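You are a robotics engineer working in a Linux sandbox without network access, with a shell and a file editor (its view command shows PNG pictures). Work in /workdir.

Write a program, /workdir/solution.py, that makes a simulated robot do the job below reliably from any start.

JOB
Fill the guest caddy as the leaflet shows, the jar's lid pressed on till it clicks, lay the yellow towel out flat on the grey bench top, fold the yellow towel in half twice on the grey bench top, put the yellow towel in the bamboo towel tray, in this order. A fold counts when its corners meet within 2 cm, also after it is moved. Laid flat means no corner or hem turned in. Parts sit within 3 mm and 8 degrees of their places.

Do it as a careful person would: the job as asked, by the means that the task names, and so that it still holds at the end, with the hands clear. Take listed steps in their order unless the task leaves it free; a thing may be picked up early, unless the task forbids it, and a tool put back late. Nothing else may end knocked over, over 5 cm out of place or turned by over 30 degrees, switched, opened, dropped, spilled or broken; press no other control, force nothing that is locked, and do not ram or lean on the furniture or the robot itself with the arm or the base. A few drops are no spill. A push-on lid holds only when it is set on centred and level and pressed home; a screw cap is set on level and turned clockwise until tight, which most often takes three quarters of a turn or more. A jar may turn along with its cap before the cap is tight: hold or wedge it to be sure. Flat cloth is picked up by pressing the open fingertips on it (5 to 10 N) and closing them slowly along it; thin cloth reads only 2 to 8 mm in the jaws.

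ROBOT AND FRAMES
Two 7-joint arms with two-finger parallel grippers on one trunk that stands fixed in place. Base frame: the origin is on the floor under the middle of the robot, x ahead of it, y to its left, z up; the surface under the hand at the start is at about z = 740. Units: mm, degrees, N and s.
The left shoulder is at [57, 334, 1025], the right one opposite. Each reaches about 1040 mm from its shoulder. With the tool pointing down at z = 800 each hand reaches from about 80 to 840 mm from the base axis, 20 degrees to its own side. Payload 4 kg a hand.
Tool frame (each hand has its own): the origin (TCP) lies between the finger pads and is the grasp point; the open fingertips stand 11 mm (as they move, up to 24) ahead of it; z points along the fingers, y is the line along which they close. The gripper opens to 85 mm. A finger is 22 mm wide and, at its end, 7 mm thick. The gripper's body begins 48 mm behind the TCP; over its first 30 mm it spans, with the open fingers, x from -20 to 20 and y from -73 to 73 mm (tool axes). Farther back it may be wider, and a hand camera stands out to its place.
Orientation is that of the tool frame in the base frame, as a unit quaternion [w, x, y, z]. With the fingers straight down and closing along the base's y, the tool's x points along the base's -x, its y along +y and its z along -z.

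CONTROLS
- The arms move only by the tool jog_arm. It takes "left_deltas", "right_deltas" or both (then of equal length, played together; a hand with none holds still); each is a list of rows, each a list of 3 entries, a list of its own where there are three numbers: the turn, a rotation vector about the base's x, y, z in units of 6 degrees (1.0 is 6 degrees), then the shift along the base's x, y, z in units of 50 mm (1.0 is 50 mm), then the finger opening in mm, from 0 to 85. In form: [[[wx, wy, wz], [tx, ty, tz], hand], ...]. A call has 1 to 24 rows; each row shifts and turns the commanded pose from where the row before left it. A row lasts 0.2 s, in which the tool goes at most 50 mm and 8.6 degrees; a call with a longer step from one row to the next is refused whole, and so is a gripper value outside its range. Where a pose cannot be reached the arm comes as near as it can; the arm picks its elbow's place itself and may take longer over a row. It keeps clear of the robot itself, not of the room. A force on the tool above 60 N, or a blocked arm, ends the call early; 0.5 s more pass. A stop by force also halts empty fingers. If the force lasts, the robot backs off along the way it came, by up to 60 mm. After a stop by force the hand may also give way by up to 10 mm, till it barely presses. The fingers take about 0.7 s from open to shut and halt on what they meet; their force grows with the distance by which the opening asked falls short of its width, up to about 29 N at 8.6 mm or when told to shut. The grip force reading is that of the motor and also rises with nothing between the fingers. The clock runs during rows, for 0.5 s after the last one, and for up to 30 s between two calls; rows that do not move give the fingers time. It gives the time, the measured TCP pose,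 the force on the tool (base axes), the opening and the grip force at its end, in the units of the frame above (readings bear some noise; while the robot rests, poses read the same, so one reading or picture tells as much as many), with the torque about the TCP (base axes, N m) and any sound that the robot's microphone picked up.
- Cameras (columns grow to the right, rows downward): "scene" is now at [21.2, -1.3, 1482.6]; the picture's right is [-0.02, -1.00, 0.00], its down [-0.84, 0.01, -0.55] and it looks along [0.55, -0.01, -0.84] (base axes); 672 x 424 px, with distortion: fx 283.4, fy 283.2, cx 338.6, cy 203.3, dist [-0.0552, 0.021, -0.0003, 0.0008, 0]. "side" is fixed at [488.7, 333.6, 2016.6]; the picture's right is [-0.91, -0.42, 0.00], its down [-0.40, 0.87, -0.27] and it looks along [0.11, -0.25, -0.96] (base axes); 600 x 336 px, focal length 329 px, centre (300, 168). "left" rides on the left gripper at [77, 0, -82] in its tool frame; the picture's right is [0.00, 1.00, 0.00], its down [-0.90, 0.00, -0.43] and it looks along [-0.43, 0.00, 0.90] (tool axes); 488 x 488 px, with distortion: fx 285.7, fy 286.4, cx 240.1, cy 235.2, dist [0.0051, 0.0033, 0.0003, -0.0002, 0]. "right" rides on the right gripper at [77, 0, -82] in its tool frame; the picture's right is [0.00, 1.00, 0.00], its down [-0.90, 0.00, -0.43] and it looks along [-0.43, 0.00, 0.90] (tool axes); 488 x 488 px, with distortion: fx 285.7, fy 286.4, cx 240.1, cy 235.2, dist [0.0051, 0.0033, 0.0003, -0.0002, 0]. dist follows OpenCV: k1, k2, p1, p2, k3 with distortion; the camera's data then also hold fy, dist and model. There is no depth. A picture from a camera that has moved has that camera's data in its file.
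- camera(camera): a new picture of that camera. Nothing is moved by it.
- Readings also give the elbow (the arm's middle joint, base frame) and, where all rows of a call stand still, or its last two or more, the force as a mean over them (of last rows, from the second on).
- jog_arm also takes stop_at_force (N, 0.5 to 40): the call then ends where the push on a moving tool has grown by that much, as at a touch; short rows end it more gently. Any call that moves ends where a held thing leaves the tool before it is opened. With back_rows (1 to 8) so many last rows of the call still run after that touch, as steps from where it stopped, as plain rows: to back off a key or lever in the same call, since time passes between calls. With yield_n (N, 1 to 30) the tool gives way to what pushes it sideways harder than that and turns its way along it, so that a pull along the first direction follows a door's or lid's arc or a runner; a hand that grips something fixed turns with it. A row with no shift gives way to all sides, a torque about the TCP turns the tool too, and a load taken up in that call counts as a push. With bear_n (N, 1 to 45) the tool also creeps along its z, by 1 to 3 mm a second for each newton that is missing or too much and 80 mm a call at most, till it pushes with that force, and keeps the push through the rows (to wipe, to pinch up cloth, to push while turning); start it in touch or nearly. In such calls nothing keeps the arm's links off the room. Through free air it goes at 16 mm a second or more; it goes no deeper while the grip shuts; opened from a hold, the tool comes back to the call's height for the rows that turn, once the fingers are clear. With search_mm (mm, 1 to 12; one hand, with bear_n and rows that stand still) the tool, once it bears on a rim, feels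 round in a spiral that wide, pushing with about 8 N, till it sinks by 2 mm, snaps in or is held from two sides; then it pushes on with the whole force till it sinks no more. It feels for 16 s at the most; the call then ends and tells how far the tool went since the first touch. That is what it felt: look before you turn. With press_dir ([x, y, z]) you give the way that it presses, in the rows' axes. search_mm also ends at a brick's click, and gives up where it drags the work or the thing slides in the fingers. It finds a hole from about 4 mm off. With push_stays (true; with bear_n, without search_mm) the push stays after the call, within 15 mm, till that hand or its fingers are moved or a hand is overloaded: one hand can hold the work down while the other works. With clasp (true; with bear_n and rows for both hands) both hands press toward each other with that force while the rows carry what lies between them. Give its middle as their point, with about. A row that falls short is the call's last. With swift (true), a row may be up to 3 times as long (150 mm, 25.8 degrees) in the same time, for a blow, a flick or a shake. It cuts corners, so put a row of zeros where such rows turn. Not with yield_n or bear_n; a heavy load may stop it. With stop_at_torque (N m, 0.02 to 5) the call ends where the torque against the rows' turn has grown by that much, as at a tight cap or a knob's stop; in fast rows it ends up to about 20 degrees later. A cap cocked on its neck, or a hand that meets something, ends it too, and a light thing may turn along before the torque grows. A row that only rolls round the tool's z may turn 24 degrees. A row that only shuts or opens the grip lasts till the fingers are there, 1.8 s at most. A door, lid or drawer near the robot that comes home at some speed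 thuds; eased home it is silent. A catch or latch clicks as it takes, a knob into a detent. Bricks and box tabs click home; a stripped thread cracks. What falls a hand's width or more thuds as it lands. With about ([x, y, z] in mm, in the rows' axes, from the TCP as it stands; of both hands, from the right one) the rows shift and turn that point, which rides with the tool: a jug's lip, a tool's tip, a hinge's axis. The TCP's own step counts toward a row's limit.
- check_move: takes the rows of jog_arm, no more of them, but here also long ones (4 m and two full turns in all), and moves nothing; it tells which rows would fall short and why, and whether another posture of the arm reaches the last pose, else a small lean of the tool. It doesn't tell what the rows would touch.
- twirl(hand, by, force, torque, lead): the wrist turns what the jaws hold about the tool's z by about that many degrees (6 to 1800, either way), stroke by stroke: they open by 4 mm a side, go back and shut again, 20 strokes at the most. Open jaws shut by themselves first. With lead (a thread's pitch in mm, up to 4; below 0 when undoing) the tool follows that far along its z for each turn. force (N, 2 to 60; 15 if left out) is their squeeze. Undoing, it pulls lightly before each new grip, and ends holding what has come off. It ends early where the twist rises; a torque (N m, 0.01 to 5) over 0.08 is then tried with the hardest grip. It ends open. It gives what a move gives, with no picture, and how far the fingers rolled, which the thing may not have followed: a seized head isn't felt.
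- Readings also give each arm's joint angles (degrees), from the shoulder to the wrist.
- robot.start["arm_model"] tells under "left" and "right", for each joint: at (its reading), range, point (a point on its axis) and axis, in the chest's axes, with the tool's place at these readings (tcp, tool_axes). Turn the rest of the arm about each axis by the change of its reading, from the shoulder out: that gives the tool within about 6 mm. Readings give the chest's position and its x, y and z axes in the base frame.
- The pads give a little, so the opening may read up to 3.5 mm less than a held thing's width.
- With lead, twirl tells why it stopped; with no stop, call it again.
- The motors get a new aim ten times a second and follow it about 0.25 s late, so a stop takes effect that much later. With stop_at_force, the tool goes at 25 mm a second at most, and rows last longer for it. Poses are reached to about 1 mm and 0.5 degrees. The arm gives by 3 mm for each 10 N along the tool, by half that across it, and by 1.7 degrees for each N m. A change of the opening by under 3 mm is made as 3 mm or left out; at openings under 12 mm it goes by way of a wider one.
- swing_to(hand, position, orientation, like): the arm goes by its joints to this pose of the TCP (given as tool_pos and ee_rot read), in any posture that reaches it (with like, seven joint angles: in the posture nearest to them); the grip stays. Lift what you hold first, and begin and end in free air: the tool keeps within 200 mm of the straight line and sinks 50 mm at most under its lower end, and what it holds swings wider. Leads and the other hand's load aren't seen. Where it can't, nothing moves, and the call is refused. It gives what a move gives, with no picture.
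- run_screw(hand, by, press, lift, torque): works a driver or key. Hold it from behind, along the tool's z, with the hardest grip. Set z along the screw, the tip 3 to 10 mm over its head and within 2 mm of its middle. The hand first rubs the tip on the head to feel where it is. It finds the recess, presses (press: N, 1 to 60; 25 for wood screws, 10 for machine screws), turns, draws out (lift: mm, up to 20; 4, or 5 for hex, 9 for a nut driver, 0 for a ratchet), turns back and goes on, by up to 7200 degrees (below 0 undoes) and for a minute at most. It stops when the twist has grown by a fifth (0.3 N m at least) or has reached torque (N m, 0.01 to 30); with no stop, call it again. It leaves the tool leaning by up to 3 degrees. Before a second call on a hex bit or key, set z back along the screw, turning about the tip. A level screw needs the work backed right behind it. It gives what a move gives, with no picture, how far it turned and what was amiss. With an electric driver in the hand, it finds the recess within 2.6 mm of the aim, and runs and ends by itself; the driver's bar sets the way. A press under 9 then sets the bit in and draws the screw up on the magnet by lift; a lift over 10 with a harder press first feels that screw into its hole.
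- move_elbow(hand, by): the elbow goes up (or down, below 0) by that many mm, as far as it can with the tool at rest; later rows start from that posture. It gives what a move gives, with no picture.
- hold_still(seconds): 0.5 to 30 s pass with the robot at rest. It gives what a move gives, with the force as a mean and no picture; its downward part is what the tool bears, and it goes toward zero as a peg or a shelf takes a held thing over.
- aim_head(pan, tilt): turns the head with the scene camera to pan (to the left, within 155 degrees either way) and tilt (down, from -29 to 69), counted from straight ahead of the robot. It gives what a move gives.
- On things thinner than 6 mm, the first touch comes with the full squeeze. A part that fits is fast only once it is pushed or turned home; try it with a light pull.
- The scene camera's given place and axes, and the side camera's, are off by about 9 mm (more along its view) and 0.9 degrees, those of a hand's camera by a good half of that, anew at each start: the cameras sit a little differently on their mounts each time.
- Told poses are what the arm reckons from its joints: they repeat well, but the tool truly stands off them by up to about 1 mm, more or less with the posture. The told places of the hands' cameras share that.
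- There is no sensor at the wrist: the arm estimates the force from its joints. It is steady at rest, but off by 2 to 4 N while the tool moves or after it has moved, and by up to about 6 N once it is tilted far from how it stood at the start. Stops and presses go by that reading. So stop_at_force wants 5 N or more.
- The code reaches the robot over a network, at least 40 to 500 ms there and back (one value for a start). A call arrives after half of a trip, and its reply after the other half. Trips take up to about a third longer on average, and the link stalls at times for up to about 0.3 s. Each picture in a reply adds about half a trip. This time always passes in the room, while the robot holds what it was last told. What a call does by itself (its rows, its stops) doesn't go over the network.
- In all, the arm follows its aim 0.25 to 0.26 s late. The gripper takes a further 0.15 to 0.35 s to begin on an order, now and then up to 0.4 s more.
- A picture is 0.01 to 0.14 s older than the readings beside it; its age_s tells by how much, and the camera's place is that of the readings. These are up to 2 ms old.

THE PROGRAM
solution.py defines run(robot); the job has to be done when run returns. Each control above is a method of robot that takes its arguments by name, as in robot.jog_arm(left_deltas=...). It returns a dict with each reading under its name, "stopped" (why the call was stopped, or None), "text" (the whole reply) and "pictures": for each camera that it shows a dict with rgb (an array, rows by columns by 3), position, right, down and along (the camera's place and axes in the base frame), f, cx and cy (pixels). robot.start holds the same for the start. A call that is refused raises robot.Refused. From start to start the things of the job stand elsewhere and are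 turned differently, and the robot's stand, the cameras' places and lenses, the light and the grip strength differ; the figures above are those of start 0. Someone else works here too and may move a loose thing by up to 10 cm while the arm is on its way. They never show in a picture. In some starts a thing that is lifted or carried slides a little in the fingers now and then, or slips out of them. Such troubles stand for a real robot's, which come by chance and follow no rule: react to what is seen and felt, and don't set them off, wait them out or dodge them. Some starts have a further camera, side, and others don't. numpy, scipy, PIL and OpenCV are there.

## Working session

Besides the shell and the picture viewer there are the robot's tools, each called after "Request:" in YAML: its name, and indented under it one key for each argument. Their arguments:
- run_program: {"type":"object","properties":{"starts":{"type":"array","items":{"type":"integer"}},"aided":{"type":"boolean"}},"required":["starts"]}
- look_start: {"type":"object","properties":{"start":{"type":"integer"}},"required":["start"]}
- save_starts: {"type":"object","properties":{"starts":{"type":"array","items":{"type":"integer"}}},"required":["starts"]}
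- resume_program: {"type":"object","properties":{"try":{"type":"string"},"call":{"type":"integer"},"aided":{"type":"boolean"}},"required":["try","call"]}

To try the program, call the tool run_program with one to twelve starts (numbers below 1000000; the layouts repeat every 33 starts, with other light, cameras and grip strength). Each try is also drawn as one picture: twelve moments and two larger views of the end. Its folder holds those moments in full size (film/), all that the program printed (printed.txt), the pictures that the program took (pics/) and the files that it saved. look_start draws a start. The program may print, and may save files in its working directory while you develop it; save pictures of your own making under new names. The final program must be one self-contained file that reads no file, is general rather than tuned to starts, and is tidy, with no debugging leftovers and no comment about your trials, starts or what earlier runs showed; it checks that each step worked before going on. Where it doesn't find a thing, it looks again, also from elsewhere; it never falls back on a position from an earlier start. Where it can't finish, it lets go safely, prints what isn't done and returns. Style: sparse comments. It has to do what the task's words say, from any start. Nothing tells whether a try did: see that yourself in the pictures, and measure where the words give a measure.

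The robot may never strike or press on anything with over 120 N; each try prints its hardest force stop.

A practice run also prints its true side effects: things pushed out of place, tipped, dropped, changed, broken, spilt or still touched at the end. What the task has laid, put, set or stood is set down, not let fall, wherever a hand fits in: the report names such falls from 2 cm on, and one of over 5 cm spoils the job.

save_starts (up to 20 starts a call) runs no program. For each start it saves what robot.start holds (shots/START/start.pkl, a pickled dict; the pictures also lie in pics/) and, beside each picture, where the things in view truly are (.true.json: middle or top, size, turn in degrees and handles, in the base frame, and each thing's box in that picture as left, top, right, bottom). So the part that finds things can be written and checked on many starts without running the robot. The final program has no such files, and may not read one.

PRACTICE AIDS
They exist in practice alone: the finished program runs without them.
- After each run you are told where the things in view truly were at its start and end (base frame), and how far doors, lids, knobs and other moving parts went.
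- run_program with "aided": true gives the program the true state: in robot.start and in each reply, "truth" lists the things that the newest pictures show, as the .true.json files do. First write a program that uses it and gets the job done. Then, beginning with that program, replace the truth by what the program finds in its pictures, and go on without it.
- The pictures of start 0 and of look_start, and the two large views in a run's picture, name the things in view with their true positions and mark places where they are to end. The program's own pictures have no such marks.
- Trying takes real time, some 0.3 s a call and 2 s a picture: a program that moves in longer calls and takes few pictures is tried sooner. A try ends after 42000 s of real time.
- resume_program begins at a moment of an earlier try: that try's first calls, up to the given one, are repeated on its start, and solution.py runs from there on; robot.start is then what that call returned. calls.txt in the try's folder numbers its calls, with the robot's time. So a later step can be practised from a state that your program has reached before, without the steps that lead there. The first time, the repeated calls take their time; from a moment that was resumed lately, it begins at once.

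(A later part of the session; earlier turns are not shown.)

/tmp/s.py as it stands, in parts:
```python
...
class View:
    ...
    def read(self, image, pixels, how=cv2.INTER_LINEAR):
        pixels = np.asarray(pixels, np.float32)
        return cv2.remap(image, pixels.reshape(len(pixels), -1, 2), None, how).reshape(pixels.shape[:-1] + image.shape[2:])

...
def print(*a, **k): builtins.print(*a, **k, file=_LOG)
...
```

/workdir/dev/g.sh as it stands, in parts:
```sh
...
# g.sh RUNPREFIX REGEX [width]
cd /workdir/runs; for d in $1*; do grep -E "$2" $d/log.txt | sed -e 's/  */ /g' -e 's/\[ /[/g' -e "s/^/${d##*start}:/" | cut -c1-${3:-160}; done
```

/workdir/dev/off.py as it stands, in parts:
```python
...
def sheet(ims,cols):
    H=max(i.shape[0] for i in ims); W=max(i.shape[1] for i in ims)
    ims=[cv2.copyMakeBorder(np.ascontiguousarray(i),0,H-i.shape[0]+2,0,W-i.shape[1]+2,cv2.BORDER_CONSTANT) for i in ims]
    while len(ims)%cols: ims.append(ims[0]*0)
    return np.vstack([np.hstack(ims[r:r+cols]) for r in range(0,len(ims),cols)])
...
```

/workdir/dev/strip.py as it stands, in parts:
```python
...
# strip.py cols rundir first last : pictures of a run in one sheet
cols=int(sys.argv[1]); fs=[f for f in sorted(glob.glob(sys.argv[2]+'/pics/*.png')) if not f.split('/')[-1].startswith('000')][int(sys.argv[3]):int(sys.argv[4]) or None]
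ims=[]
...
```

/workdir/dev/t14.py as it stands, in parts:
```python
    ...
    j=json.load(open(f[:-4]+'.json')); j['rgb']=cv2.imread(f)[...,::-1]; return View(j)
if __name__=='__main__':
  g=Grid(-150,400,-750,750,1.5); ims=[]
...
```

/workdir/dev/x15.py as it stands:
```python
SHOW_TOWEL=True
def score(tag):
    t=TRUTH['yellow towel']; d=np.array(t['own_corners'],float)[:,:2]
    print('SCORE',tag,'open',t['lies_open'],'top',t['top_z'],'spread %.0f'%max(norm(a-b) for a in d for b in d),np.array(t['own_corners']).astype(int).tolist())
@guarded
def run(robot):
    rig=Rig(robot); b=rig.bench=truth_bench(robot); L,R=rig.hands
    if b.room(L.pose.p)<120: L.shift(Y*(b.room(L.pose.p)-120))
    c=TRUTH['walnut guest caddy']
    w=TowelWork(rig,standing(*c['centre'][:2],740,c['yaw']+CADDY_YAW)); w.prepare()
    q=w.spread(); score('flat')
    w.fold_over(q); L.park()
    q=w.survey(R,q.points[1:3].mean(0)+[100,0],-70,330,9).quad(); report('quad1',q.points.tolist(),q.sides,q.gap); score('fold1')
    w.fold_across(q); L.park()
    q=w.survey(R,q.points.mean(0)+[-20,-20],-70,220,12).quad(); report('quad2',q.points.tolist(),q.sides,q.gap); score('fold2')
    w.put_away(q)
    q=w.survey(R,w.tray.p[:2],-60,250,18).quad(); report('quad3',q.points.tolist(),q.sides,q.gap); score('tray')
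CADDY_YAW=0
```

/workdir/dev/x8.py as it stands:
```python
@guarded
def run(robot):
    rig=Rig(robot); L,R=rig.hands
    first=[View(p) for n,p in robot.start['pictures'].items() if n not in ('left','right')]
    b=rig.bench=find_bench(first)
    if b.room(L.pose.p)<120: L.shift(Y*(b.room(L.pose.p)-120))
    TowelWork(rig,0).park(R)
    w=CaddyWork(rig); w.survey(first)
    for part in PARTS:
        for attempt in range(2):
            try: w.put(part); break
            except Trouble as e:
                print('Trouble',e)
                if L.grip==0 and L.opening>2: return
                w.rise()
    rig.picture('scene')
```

View /workdir/v/a.png

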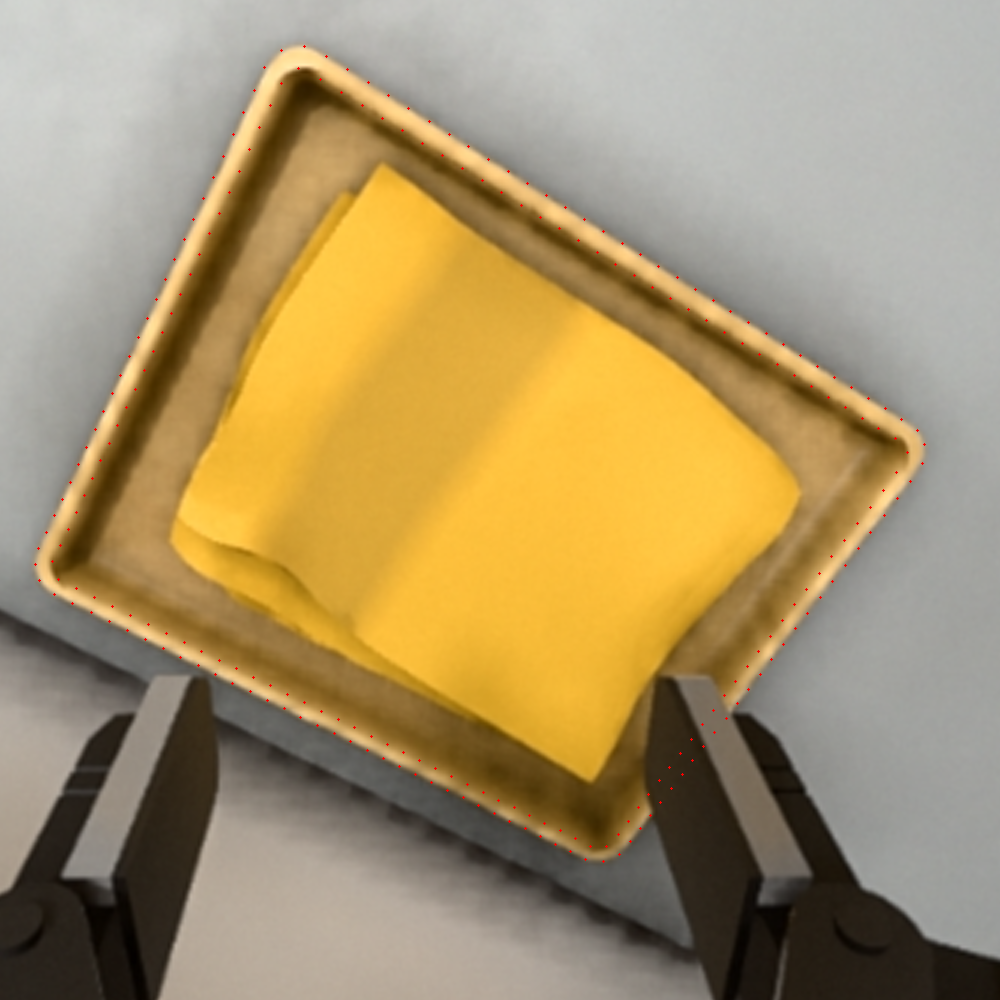

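```bash
cd /workdir; for s in 2 12 13 14 16 17 20 24 25 30 31 32; do echo -n "$s: "; head -1 runs/032_start$s/log.txt | awk '{printf "%s ", strftime("%H:%M",$3)}'; grep -oE "t=[0-9.]+ w=[0-9]+" runs/032_start$s/log.txt | tail -1; done; ls runs/032_start2/pics | grep png | tr '\n' ' '; grep -E "camera" runs/032_start2/log.txt | cut -c1-22 | tr '\n' ' '
cat > dev/sheet.py <<'E'
import cv2,numpy as np,glob,re,sys
# sheet.py RUN n size starts... : the survey pictures of several runs
def surveys(d):
    log=open(d+'/log.txt').read().split('\n'); cams=[i for i,l in enumerate(log) if re.match(r'#\d+ camera',l)]
    fs=[f for f in sorted(glob.glob(d+'/pics/*.png')) if not f.split('/')[-1].startswith('000')][-len(cams):]
    return [(f,log[i].split()[0]) for f,i in zip(fs,cams) if log[i+1].startswith('   outline')]
if __name__=='__main__':
    run,n,sz=sys.argv[1],int(sys.argv[2]),int(sys.argv[3]); rows=[]
    for s in sys.argv[4:]:
        ims=[]
        for f,k in surveys(f'/workdir/runs/{run}_start{s}')[:n]:
            im=cv2.imread(f)[0:400,30:460]; im=cv2.resize(im,(sz,sz*40//43),interpolation=cv2.INTER_AREA); cv2.putText(im,f'{s} {k}',(3,12),0,.4,(0,0,255)); ims.append(im)
        while len(ims)<n: ims.append(ims[0]*0)
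        rows.append(np.hstack(ims))
    cv2.imwrite('/workdir/v/a.png',np.vstack(rows))
E
python3 dev/sheet.py 032 13 135 2 12 13 14 16 17 20 24 25 30 31 32
```

```text
2: 03:24 t=276.4 w=2046
12: 03:23 t=179.2 w=1104
13: 03:24 t=492.3 w=3259
14: 03:23 t=592.7 w=4655
16: 03:23 t=768.4 w=6808
17: 03:24 t=411.6 w=2637
20: 03:23 t=455.0 w=3372
24: 03:24 t=363.5 w=2509
25: 03:23 t=881.9 w=6960
30: 03:24 t=612.7 w=3775
31: 03:24 t=314.4 w=2187
32: 03:23 t=172.8 w=1247
000_left.png 000_right.png 000_scene.png 000_side.png 004_right.png 009_right.png 014_right.png 016_right.png 020_right.png 033_left.png 048_scene.png 054_right.png 064_scene.png 073_right.png 083_right.png 084_left.png 090_right.png 091_left.png 095_right.png 105_right.png 106_left.png 109_right.png 110_left.png 116_right.png 122_right.png 125_scene.png 130_right.png 134_right.png 136_right.png #3 camera right ('[[67 #6 camera right ('[[67 #9 camera right ('[[67 #11 camera right ('[[6 #14 camera right ('[[6 #23 camera left ('[[34 #34 camera scene ('[[5 #39 camera right ('[[2 #47 camera scene ('[[2 #54 camera right ('[[6 #62 camera right ('[[3 #63 camera left ('[[35 #68 camera right ('[[2 #69 camera left ('[[29 #73 camera right ('[[2 #81 camera right ('[[3 #82 camera left ('[[30 #85 camera right ('[[3 #86 camera left ('[[30 #91 camera right ('[[3 #96 camera right ('[[3 #99 camera scene ('[[4 #104 camera right ('[[ #107 camera right ('[[ #109 camera right ('[[ 
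```

View /workdir/v/a.png

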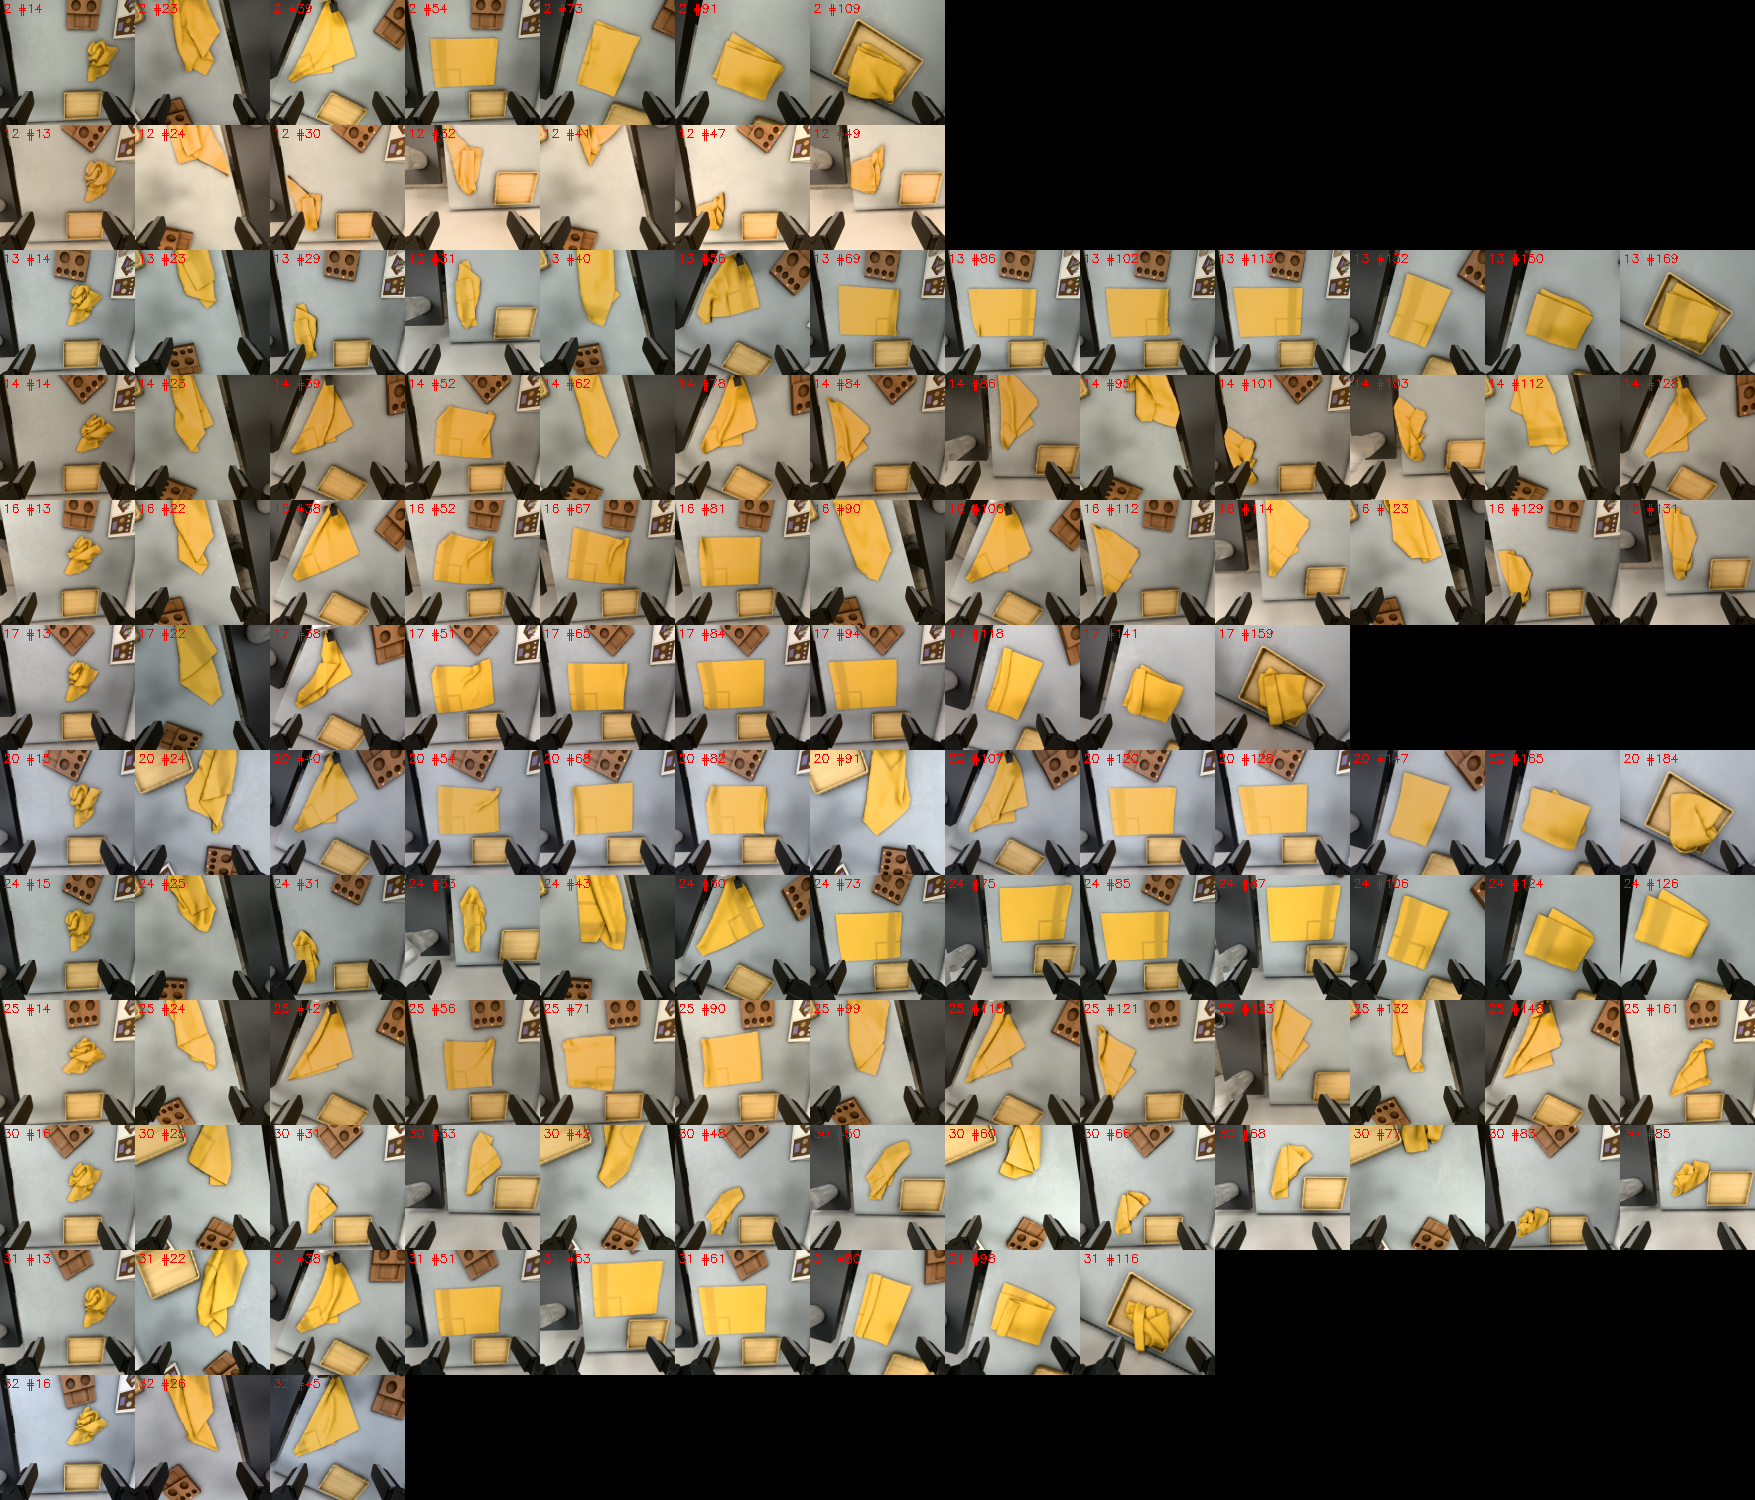

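```bash
cd /workdir; cat > dev/pick.py <<'E'
import cv2,numpy as np,glob,re,sys
# pick.py RUN cols size x0,y0,w  start:#n ... : chosen pictures by log number
def pic(d,n):
    log=open(d+'/log.txt').read().split('\n'); cams=[l for l in log if re.match(r'#\d+ camera',l)]
    fs=[f for f in sorted(glob.glob(d+'/pics/*.png')) if not f.split('/')[-1].startswith('000')][-len(cams):]
    return next((f,l) for f,l in zip(fs,cams) if l.startswith(f'#{n} '))
if __name__=='__main__':
    run,cols,sz=sys.argv[1],int(sys.argv[2]),int(sys.argv[3]); x,y,w=map(int,sys.argv[4].split(',')); ims=[]
    for a in sys.argv[5:]:
        s,ns=a.split(':')
        for n in ns.split(','):
            f,l=pic(f'/workdir/runs/{run}_start{s}',n); im=cv2.imread(f)
            im=im[60:400,230:570] if 'scene' in f else im[y:y+w,x:x+w]
            im=cv2.resize(im,(sz,sz),interpolation=cv2.INTER_CUBIC); cv2.putText(im,f'{s} #{n}',(3,12),0,.45,(0,0,255)); ims.append(im)
            print(s,n,re.sub(r"[',()]","",l.split(' ',3)[3]).replace('] [','|'))
    while len(ims)%cols: ims.append(ims[0]*0)
    cv2.imwrite('/workdir/v/a.png',np.vstack([np.hstack(ims[i:i+cols]) for i in range(0,len(ims),cols)]))
E
python3 dev/pick.py 032 6 270 90,60,280 13:69,86,102 14:52 16:52,67,81 17:51,65,84 20:54,68,82 25:56,71,90 2:54 31:51
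```

```text
13 69 [[302 4 743|283 -295 744|661 -305 743|658 -37 743]] 0.92 769.0
13 86 [[271 -20 743|297 -307 743|664 -311 743|666 -12 743]] 0.99 760.0
13 102 [[285 -14 743|286 -311 745|681 -299 743|625 -18 743]] 0.95 769.0
14 52 [[624 2 743|643 -286 743|287 -256 745|401 -28 743]] 0.83 772.0
16 52 [[719 -111 743|733 -397 743|339 -357 746|471 -132 743]] 0.83 780.0
16 67 [[725 -114 743|707 -396 743|340 -347 746|404 -55 743]] 0.86 774.0
16 81 [[679 -106 743|679 -404 743|321 -400 743|348 -109 743]] 0.91 762.0
17 51 [[643 -96 744|691 -376 743|306 -437 749|334 -163 743]] 0.92 774.0
17 65 [[667 -132 743|603 -411 743|303 -418 748|306 -123 743]] 0.9 767.0
17 84 [[667 -97 743|681 -395 743|302 -402 759|276 -120 743]] 1.0 759.0
20 54 [[659 -31 746|681 -301 743|286 -320 746|306 -23 743]] 0.91 767.0
20 68 [[647 -2 743|666 -298 743|285 -323 743|341 -35 743]] 0.92 770.0
20 82 [[632 -31 743|625 -318 743|286 -324 743|346 -48 743]] 0.9 774.0
25 56 [[619 54 743|590 -240 745|393 -254 743|397 38 743]] 0.72 774.0
25 71 [[298 -13 747|552 23 743|548 -280 743|277 -206 743]] 0.79 772.0
25 90 [[592 88 743|630 -207 743|275 -242 743|318 35 748]] 0.87 762.0
2 54 [[677 -15 743|673 -300 745|283 -312 743|286 -14 743]] 1.0 753.0
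31 51 [[674 -70 743|681 -358 743|288 -379 746|282 -83 743]] 1.0 748.0
```

View /workdir/v/a.png

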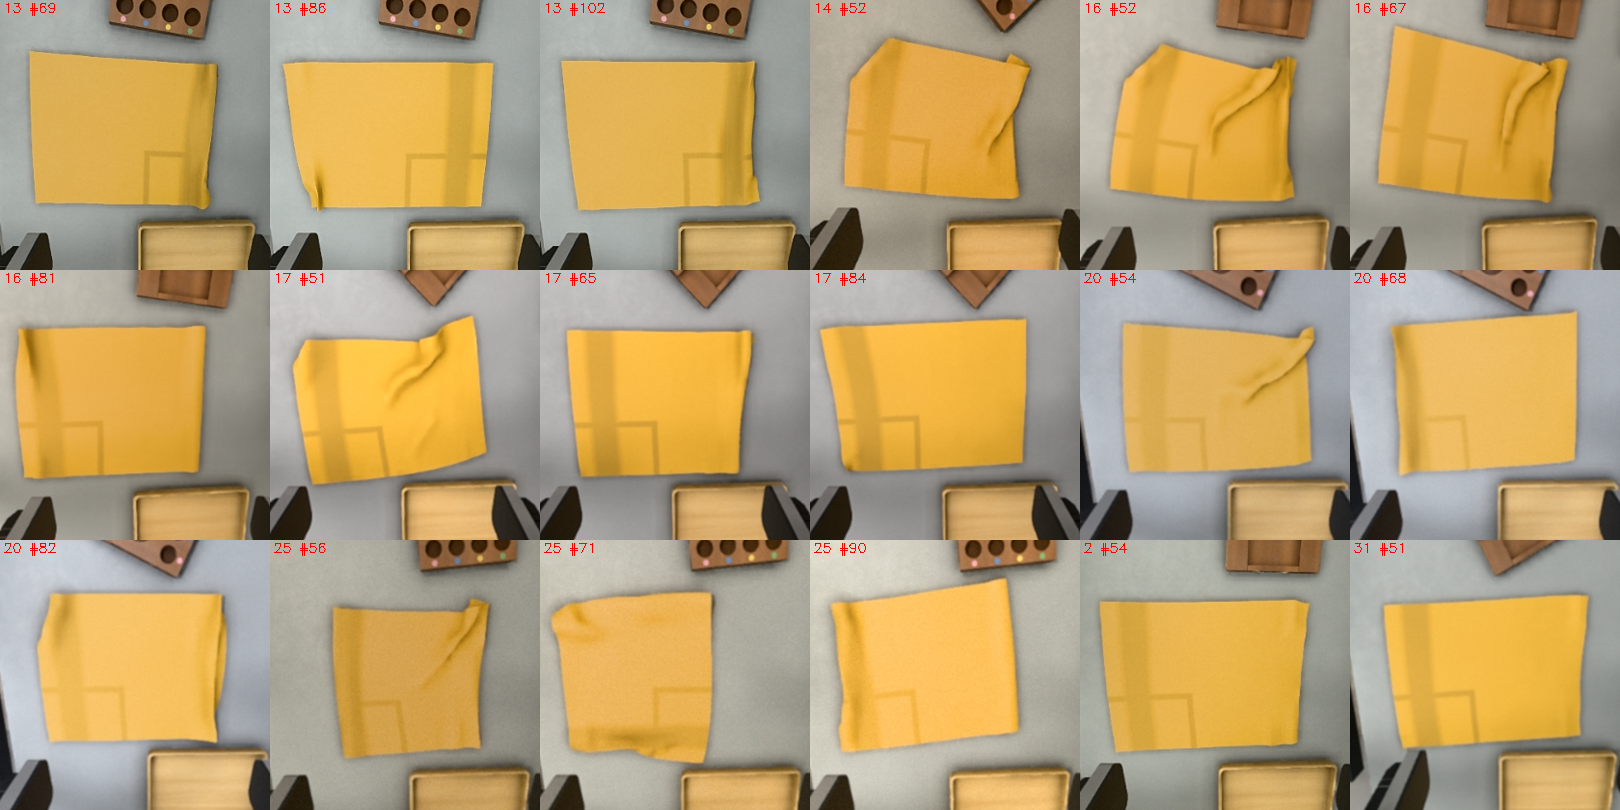

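```bash
cd /workdir/dev; wc -l p*.py x15.py x8.py x12.py dev_common.py; cat p10_core.py
```

```text
  477 p10_core.py
  142 p20_vision.py
   20 p25_bench.py
  229 p30_parts.py
  285 p35_caddy.py
  124 p40_outline.py
  165 p50_cloth.py
  279 p55_towel.py
   17 pick.py
   18 x15.py
   16 x8.py
   48 x12.py
   62 dev_common.py
 1882 total
"""Fills the guest caddy, then lays out, folds and puts away the yellow towel.

Lengths are in mm and angles in degrees, in the base frame unless a name says otherwise.
"""
import copy
import functools
import itertools
from collections import namedtuple

import cv2
import numpy as np
from scipy.ndimage import gaussian_filter1d, maximum_filter1d, minimum_filter1d
from scipy.optimize import least_squares
from scipy.spatial.transform import Rotation

X, Y, Z = np.eye(3)
DOWN = np.diag([-1.0, 1.0, -1.0])
BENCH_WIDTH, BENCH_DEPTH = 1140.0, 780.0
CAMERA_AT = np.array([77.0, 0.0, -82.0])
CAMERA_TILT = 25.5
JOINT_STEP = 10.0
TOOL_BALLS = np.array([[0, 0, -260, 48], [0, 0, -210, 46], [0, 0, -165, 46], [0, 0, -120, 42], [0, 30, -70, 36],
                       [0, -30, -70, 36], [0, 22, -20, 22], [0, -22, -20, 22], [0, 14, 10, 15], [0, -14, 10, 15],
                       [82, 0, -93, 32], [52, 24, -180, 28], [52, -24, -180, 28]], float)


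class Trouble(Exception):
    """A step did not work out."""


# ---------------------------------------------------------------- geometry

def vec(*parts):
    return np.hstack(parts).astype(float)


def norm(v):
    return float(np.linalg.norm(v))


def unit(v):
    return np.asarray(v, float) / max(norm(v), 1e-9)


def turn(axis, degrees):
    return cv2.Rodrigues(np.asarray(axis, float) * np.radians(degrees))[0]


def rotvec(R):
    return Rotation.from_matrix(R).as_rotvec(degrees=True)


def heading(v):
    return float(np.degrees(np.arctan2(v[1], v[0])))


def toward(degrees):
    return turn(Z, degrees) @ X


def wrap(degrees, period=360.0):
    return (degrees + period / 2) % period - period / 2


def orthonormal(M):
    u, _, v = np.linalg.svd(M)
    return u @ v


def facing(yaw, pitch=0.0):
    """Tool axes with the camera behind a hand that faces yaw; pitch swings the fingers forward."""
    return turn(Z, yaw) @ turn(Y, -pitch) @ DOWN


def tip_ahead(opening):
    return float(np.interp(opening, [0, 20, 40, 60, 85], [24, 24, 22.5, 19, 11]))


class Pose(namedtuple("Pose", "p R")):
    def __matmul__(self, other):
        return Pose(self.p + self.R @ other.p, self.R @ other.R)

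    def inverse(self):
        return Pose(-self.R.T @ self.p, self.R.T)

    def apply(self, points):
        return np.asarray(points, float) @ self.R.T + self.p

    def shifted(self, by):
        return Pose(self.p + by, self.R)

    def at_height(self, z):
        return Pose(vec(self.p[:2], z), self.R)

    def blend(self, other, t):
        return Pose(self.p + t * (other.p - self.p), turn(rotvec(other.R @ self.R.T), t) @ self.R)

    def steps_to(self, other, step, angle):
        return max(norm(other.p - self.p) / step, norm(rotvec(other.R @ self.R.T)) / angle)

    @property
    def yaw(self):
        return heading(self.R[:, 0])


def standing(x, y, z, yaw=0.0):
    return Pose(vec(x, y, z), turn(Z, yaw))


# ---------------------------------------------------------------- arms

class Chain:
    """Kinematics of one arm."""

    def __init__(self, model, chest):
        self.limits = np.array(model["range"], float)
        self.at = np.array(model["at"], float)
        self.points = np.array(model["point"], float) + chest
        self.axes = np.array([unit(a) for a in model["axis"]])
        self.tool = Pose(vec(model["tcp"]) + chest, orthonormal(np.array(model["tool_axes"]).T))
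        self.upright, points, axes = self.forward(np.zeros(7))
        self.signs = np.sign(axes.sum(1))
        self.shoulder = vec(points[0, :2], points[1, 2])
        self.lengths = np.diff(vec(points[1::2, 2], self.upright.p[2]))

    def forward(self, q):
        R, t, points, axes = np.eye(3), np.zeros(3), [], []
        for point, axis, angle in zip(self.points, self.axes, q - self.at):
            points.append(R @ point + t)
            axes.append(R @ axis)
            R = R @ turn(axis, angle)
            t = points[-1] - R @ point
        return Pose(t, R) @ self.tool, np.array(points), np.array(axes)

    def settle(self, q, goal, rounds):
        """Least joint motion onto a pose, as the arm's own controller makes it."""
        for _ in range(rounds):
            pose, points, axes = self.forward(q)
            error = np.concatenate([goal.p - pose.p, 300 * cv2.Rodrigues(goal.R @ pose.R.T)[0].ravel()])
            if norm(error) < 1:
                break
            J = np.vstack([np.cross(axes, pose.p - points).T, 300 * axes.T])
            q = q + np.degrees(J.T @ np.linalg.solve(J @ J.T + 50 * np.eye(6), error))
        return q, norm(error)

    def follow(self, q, poses):
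        """Joint angles along straight moves through the poses, or None if out of reach."""
        track, here = [q], self.forward(q)[0]
        for goal in poses:
            count = int(here.steps_to(goal, 40, 10)) + 1
            for i in range(count):
                q, error = self.settle(q, here.blend(goal, (i + 1) / count), 5)
                if error > 3:
                    return None
                track.append(q)
            here = goal
        return track

    def stations(self, q, poses):
        """Joint angles at each of the poses in turn."""
        return [q := self.follow(q, [pose])[-1] for pose in poses]

    def postures(self, goal):
        """Joint angles that reach a pose, for several places of the elbow."""
        upper, fore, hand = self.lengths
        wrist = goal.p - hand * goal.R[:, 2] - self.shoulder
        span = norm(wrist)
        if not 240 < span < upper + fore - 0.5:
            return
        along = wrist / span
        up = unit(Z - along * along[2])
        foot = (upper ** 2 - fore ** 2 + span ** 2) / (2 * span)
        for swivel in range(-75, 76, 15):
            elbow = along * foot + turn(along, swivel) @ up * np.sqrt(upper ** 2 - foot ** 2)
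            u, f = unit(elbow), unit(wrist - elbow)
            bend = np.degrees(np.arccos(np.clip(u @ f, -1, 1)))
            x = unit(f - u * (u @ f))
            shoulder = np.column_stack([x, np.cross(u, x), u])
            rest = (shoulder @ turn(Y, bend)).T @ goal.R @ self.upright.R.T
            for a, b in itertools.product(self.twists(shoulder), self.twists(rest)):
                q = wrap(vec(a, bend, b) * self.signs)
                if self.margin(q) > 0 and abs(q[0]) < 120 and abs(q[2]) < 130:
                    q, error = self.settle(q, goal, 8)
                    if error < 3:
                        yield q

    @staticmethod
    def twists(R):
        a = vec(heading(R[:2, 2]), np.degrees(np.arccos(np.clip(R[2, 2], -1, 1))), heading((-R[2, 0], R[2, 1])))
        return a, a * [1, -1, 1] + [180, 0, 180]

    def margin(self, q):
        return min((q - self.limits[:, 0]).min(), (self.limits[:, 1] - q).min())

    def body(self, q):
        """Balls (x, y, z, radius) that stand for the arm and its gripper."""
        pose, points, _ = self.forward(q)
        links = np.vstack([np.linspace(self.shoulder, points[3], 7)[:-1], np.linspace(points[3], points[5], 6)])
        return np.vstack([np.c_[links, np.full(12, 48.0)], np.c_[pose.apply(TOOL_BALLS[:, :3]), TOOL_BALLS[:, 3]]])


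def apart(a, b):
    return float((np.linalg.norm(a[:, None, :3] - b[:, :3], axis=2) - a[:, 3:] - b[:, 3]).min())


class Hand:
    """One arm and its gripper."""

    def __init__(self, rig, name):
        self.rig, self.name = rig, name
        self.side = 1 if name == "left" else -1
        self.chain = Chain(rig.state["arm_model"][name], vec(rig.state["chest position"]))
        self.grip = 85.0 if self.opening > 80 else 0.0
        self.mount, self.grey = np.zeros(6), None

    def reading(self, key):
        return self.rig.state[f"{self.name}_{key}"]

    @property
    def pose(self):
        w, x, y, z = self.reading("ee_rot")
        return Pose(vec(self.reading("tool_pos")), Rotation.from_quat([x, y, z, w]).as_matrix())

    @property
    def joints(self):
        return vec(self.reading("joint angles"))

    @property
    def opening(self):
        return self.reading("opening")

    @property
    def force(self):
        return vec(self.reading("contact_force"))

    def awkwardness(self, q):
        bench = self.rig.bench
        pose, points, _ = self.chain.forward(q)
        elbow, wrist = points[3], points[5]
        gap = min(*bench.room([elbow, wrist, *pose.apply([[0, 0, -150], CAMERA_AT])]) - [50, 46, 42, 25],
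                  min(elbow[2], wrist[2]) - bench.z - 100)
        balls = pose.apply(TOOL_BALLS[:, :3])
        near = min([(shape.distance(at, balls) - TOOL_BALLS[:, 3]).min() for shape, at in self.rig.obstacles], default=np.inf)
        return (max(0, 40 - gap) ** 2 / 120 + max(0, 18 - near) ** 2 / 25
                + max(0, 14 - self.chain.margin(q)) ** 2 / 12 + max(0, 10 - abs(q[1])) / 10
                + max(0, 210 - norm(elbow[:2])) / 10 + max(0, 130 - self.side * elbow[1]) / 40)

    def strain(self, track):
        """How awkward a run of postures is, not counting a way out of the first; from 10 on it is not safe."""
        if track is None:
            return np.inf
        costs = [self.awkwardness(q) for q in track]
        while len(costs) > 1 and costs[1] < costs[0] + 0.05:
            del costs[0]
        jump = np.abs(np.diff(track, axis=0)).max() if len(track) > 1 else 0
        return max(costs) + max(0, jump - 22) / 3

    def eased(self, pose, axis=None):
        """The pose, leant about the fingertips just enough to be well within reach."""
        upper, fore, hand = self.chain.lengths
        tips = pose.apply([0, 0, 24])
        axis = unit(np.cross(tips - self.chain.shoulder, Z)) if axis is None else axis
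        for lean in sorted(range(-60, 80, 2), key=abs):
            R = turn(axis, lean) @ pose.R
            wrist = tips - (hand + 24) * R[:, 2] - self.chain.shoulder
            span = norm(wrist)
            if 290 < span < 708:
                inner = np.degrees(np.arccos((span ** 2 + fore ** 2 - upper ** 2) / (2 * span * fore)))
                forearm = turn(unit(np.cross(Z, wrist)), inner) @ unit(wrist)
                if forearm @ R[:, 2] > np.cos(np.radians(103)):
                    return Pose(tips - 24 * R[:, 2], R)
        return pose

    def clear(self, track):
        """Whether a run of postures keeps away from the other arm as it stands."""
        other = self.rig.other(self)
        there = other.chain.body(other.joints)
        gaps = [apart(self.chain.body(q), there) for q in track]
        return min(gaps) > min(12, gaps[0] - 2)

    def ways(self, poses, limit=10.0):
        """Strain and first joint angles of the ways through the poses, best first."""
        found = []
        for q in self.chain.postures(poses[0]):
            if (q[5] > -25 or self.joints[5] < 0) and self.awkwardness(q) < limit:
                strain = max(self.awkwardness(q), self.strain(self.chain.follow(q, poses[1:])))
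                if strain < limit:
                    found.append((strain, q))
        return sorted(found, key=lambda way: way[0] + norm(way[1] - self.joints) / 400)

    def can_swing(self, a, b):
        track = [a + (b - a) * t for t in np.linspace(0, 1, int(np.abs(b - a).max() / 10) + 2)]
        places = np.array([self.chain.forward(q)[0].p for q in track])
        line = np.linspace(places[0], places[-1], len(places))
        return (self.strain(track) < 10 and self.clear(track) and (places - line)[:, 2].min() > -20
                and np.linalg.norm(places - line, axis=1).max() < 70)

    def swing(self, goal, q):
        x, y, z, w = Rotation.from_matrix(goal.R).as_quat()
        self.rig.call("swing_to", hand=self.name, position=goal.p.tolist(), orientation=[w, x, y, z], like=q.tolist())
        if self.rig.stopped:
            raise Trouble(self.rig.stopped)

    def swing_route(self, a, b, depth=3):
        """Postures that keep a swing from a to b near the straight line."""
        if self.can_swing(a, b):
            return [b]
        if depth == 0:
            return None
        middle = (a + b) / 2
        place = (self.chain.forward(a)[0].p + self.chain.forward(b)[0].p) / 2
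        middle, error = self.chain.settle(middle, Pose(place, self.chain.forward(middle)[0].R), 12)
        if error > 3:
            return None
        first, second = self.swing_route(a, middle, depth - 1), self.swing_route(middle, b, depth - 1)
        return first and second and first + second

    def route(self, goal, then=(), heed=True):
        """Strain, arrival posture and swings (none for a straight move) of the best way to a pose."""
        track = self.chain.follow(self.joints, [goal])
        best = np.inf, None, []
        if track is not None and (not heed or self.clear(track)):
            best = max(self.strain(track), self.strain(self.chain.follow(track[-1], then))), track[-1], []
        for strain, q in self.ways([goal, *then], min(10, best[0] - 1.5)) if best[0] > 2 else ():
            swings = self.swing_route(self.joints, q) if heed else [q]
            if swings:
                return strain + 1.5, q, swings
        return best

    def travel(self, goal, then=(), grip=None):
        """Goes through free air to a pose, in a posture that also suits the poses after it."""
        strain, _, swings = self.route(goal, then)
        if strain >= 10:
            raise Trouble(f"the {self.name} hand has no safe way to {goal.p.round()}")
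        for q in swings:
            self.swing(goal if q is swings[-1] else self.chain.forward(q)[0], q)
        if not swings:
            self.move(goal, grip=grip)
        elif grip is not None:
            self.set_grip(grip)

    def move(self, *poses, grip=None, **options):
        if grip is not None:
            self.grip = float(grip)
        self.rig.move({self: poses}, **options)

    def shift(self, by, **options):
        self.move(self.pose.shifted(by), **options)

    def home_in(self, goal, within=0.45, tries=5):
        for _ in range(tries):
            if norm((self.pose.p - goal.p)[:2]) < within and self.pose.steps_to(goal, 1.5, 0.5) < 1:
                return
            self.move(goal)

        if opening != self.grip:
            self.grip = float(opening)
            self.stay(1)

    def stay(self, rows, **options):
        self.rig.play({self: [(self.pose, self.grip)] * rows}, **options)

    def park(self):
        self.travel(self.eased(Pose(self.rig.bench.at(170, self.side * 360, 280), facing(self.side * 80))))

    def look(self):
        view = View(self.rig.picture(self.name), self)
        if self.grey is None:
            self.grey = view.grey(self.rig.bench)
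        return view

    def look_at(self, target, yaw, pitch, distance):
        """Takes a picture with a point in the middle of the part that the fingers leave free."""
        for aside, more in itertools.product((0, -25, 25, -50, 50), (0, 12, -12, 24)):
            R = facing(yaw + aside, pitch + more)
            pose = Pose(target - R @ (CAMERA_AT + distance * turn(Y, -10) @ Z), R)
            if self.route(pose)[0] < 5:
                self.travel(pose, grip=85)
                return self.look()
        raise Trouble(f"the {self.name} hand cannot look at {target.round()}")


class Rig:
    """The robot, with its newest readings."""

    def __init__(self, robot):
        self.robot = robot
        self.state = dict(robot.start)
        self.stopped, self.text = None, ""
        self.bench, self.obstacles = None, []
        self.hands = self.left, self.right = Hand(self, "left"), Hand(self, "right")

    def call(self, control, **arguments):
        try:
            reply = getattr(self.robot, control)(**arguments)
        except self.robot.Refused as refusal:
            raise Trouble(f"{control} was refused: {refusal}") from refusal
        self.state.update(reply)
        self.stopped, self.text = reply.get("stopped"), reply.get("text", "")
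        return reply

    def picture(self, camera):
        return self.call("camera", camera=camera)["pictures"][camera]

    def wait(self, seconds):
        self.call("hold_still", seconds=seconds)

    def other(self, hand):
        return self.left if hand is self.right else self.right

    def play(self, tracks, **options):
        """Plays a list of (pose, opening) for each hand, one entry to a row."""
        rows = {}
        for hand, track in tracks.items():
            before = [hand.pose] + [pose for pose, _ in track]
            rows[f"{hand.name}_deltas"] = [
                [(rotvec(b.R @ a.R.T) / 6).tolist(), ((b.p - a.p) / 50).tolist(), float(np.clip(opening, 0, 85))]
                for a, (b, opening) in zip(before, track)]
            hand.grip = float(track[-1][1])
        for first in range(0, len(track), 24):
            self.call("jog_arm", **{key: value[first:first + 24] for key, value in rows.items()}, **options)
            if self.stopped:
                break

    def move(self, paths, step=40.0, angle=8.0, may_stop=False, **options):
        """Moves the hands together, in straight lines through equally many poses."""
        paths = {hand: [hand.pose, *path] for hand, path in paths.items()}
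        legs = [max(path[i].steps_to(path[i + 1], step, angle) for path in paths.values())
                for i in range(len(next(iter(paths.values()))) - 1)]
        marks = np.cumsum([0, *np.maximum(legs, 1e-6)])

        def pose_at(hand, time):
            t = np.interp(time, marks, np.arange(len(marks)))
            i = min(int(t), len(legs) - 1)
            return paths[hand][i].blend(paths[hand][i + 1], t - i)

        # Rows that ask for fast joints make the arm throw its elbow outward, so they are shortened.
        times = np.linspace(0, marks[-1], int(np.ceil(marks[-1])) + 1)
        effort = np.ones(len(times) - 1)
        for hand in paths:
            track = [hand.joints]
            for time in times[1:]:
                track.append(hand.chain.settle(track[-1], pose_at(hand, time), 5)[0])
            effort = np.maximum(effort, np.abs(np.diff(track, axis=0)).max(1) / JOINT_STEP)
        spent = np.cumsum([0, *np.minimum(effort, 4)])
        times = np.interp(np.linspace(0, spent[-1], int(np.ceil(spent[-1] - 1e-6)) + 1)[1:], spent, times)
        self.play({hand: [(pose_at(hand, time), hand.grip) for time in times] for hand in paths}, **options)
        if self.stopped and not may_stop and "stop_at_force" not in options:
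            raise Trouble(self.stopped)
        for hand, path in paths.items():
            if not self.stopped and "bear_n" not in options and hand.pose.steps_to(path[-1], 15, 6) > 1:
                raise Trouble(f"the {hand.name} hand fell short of {path[-1].p.round()}")


class Bench:
    """The bench top, which has walls at its sides and back."""

    def __init__(self, front, left, z):
        self.front, self.left, self.z = front, left, z

    @property
    def right(self):
        return self.left - BENCH_WIDTH

    @property
    def middle(self):
        return self.left - BENCH_WIDTH / 2

    def at(self, x, y, height=0.0):
        return vec(self.front + x, self.middle + y, self.z + height)

    def room(self, points):
        """How far points are from the walls, and from whatever leans on the back one."""
        x, y, z = np.transpose(points)
        back = self.front + np.minimum(BENCH_DEPTH, 585 + 0.7 * (z - self.z))
        return np.minimum(BENCH_WIDTH / 2 - abs(y - self.middle), back - x)
```

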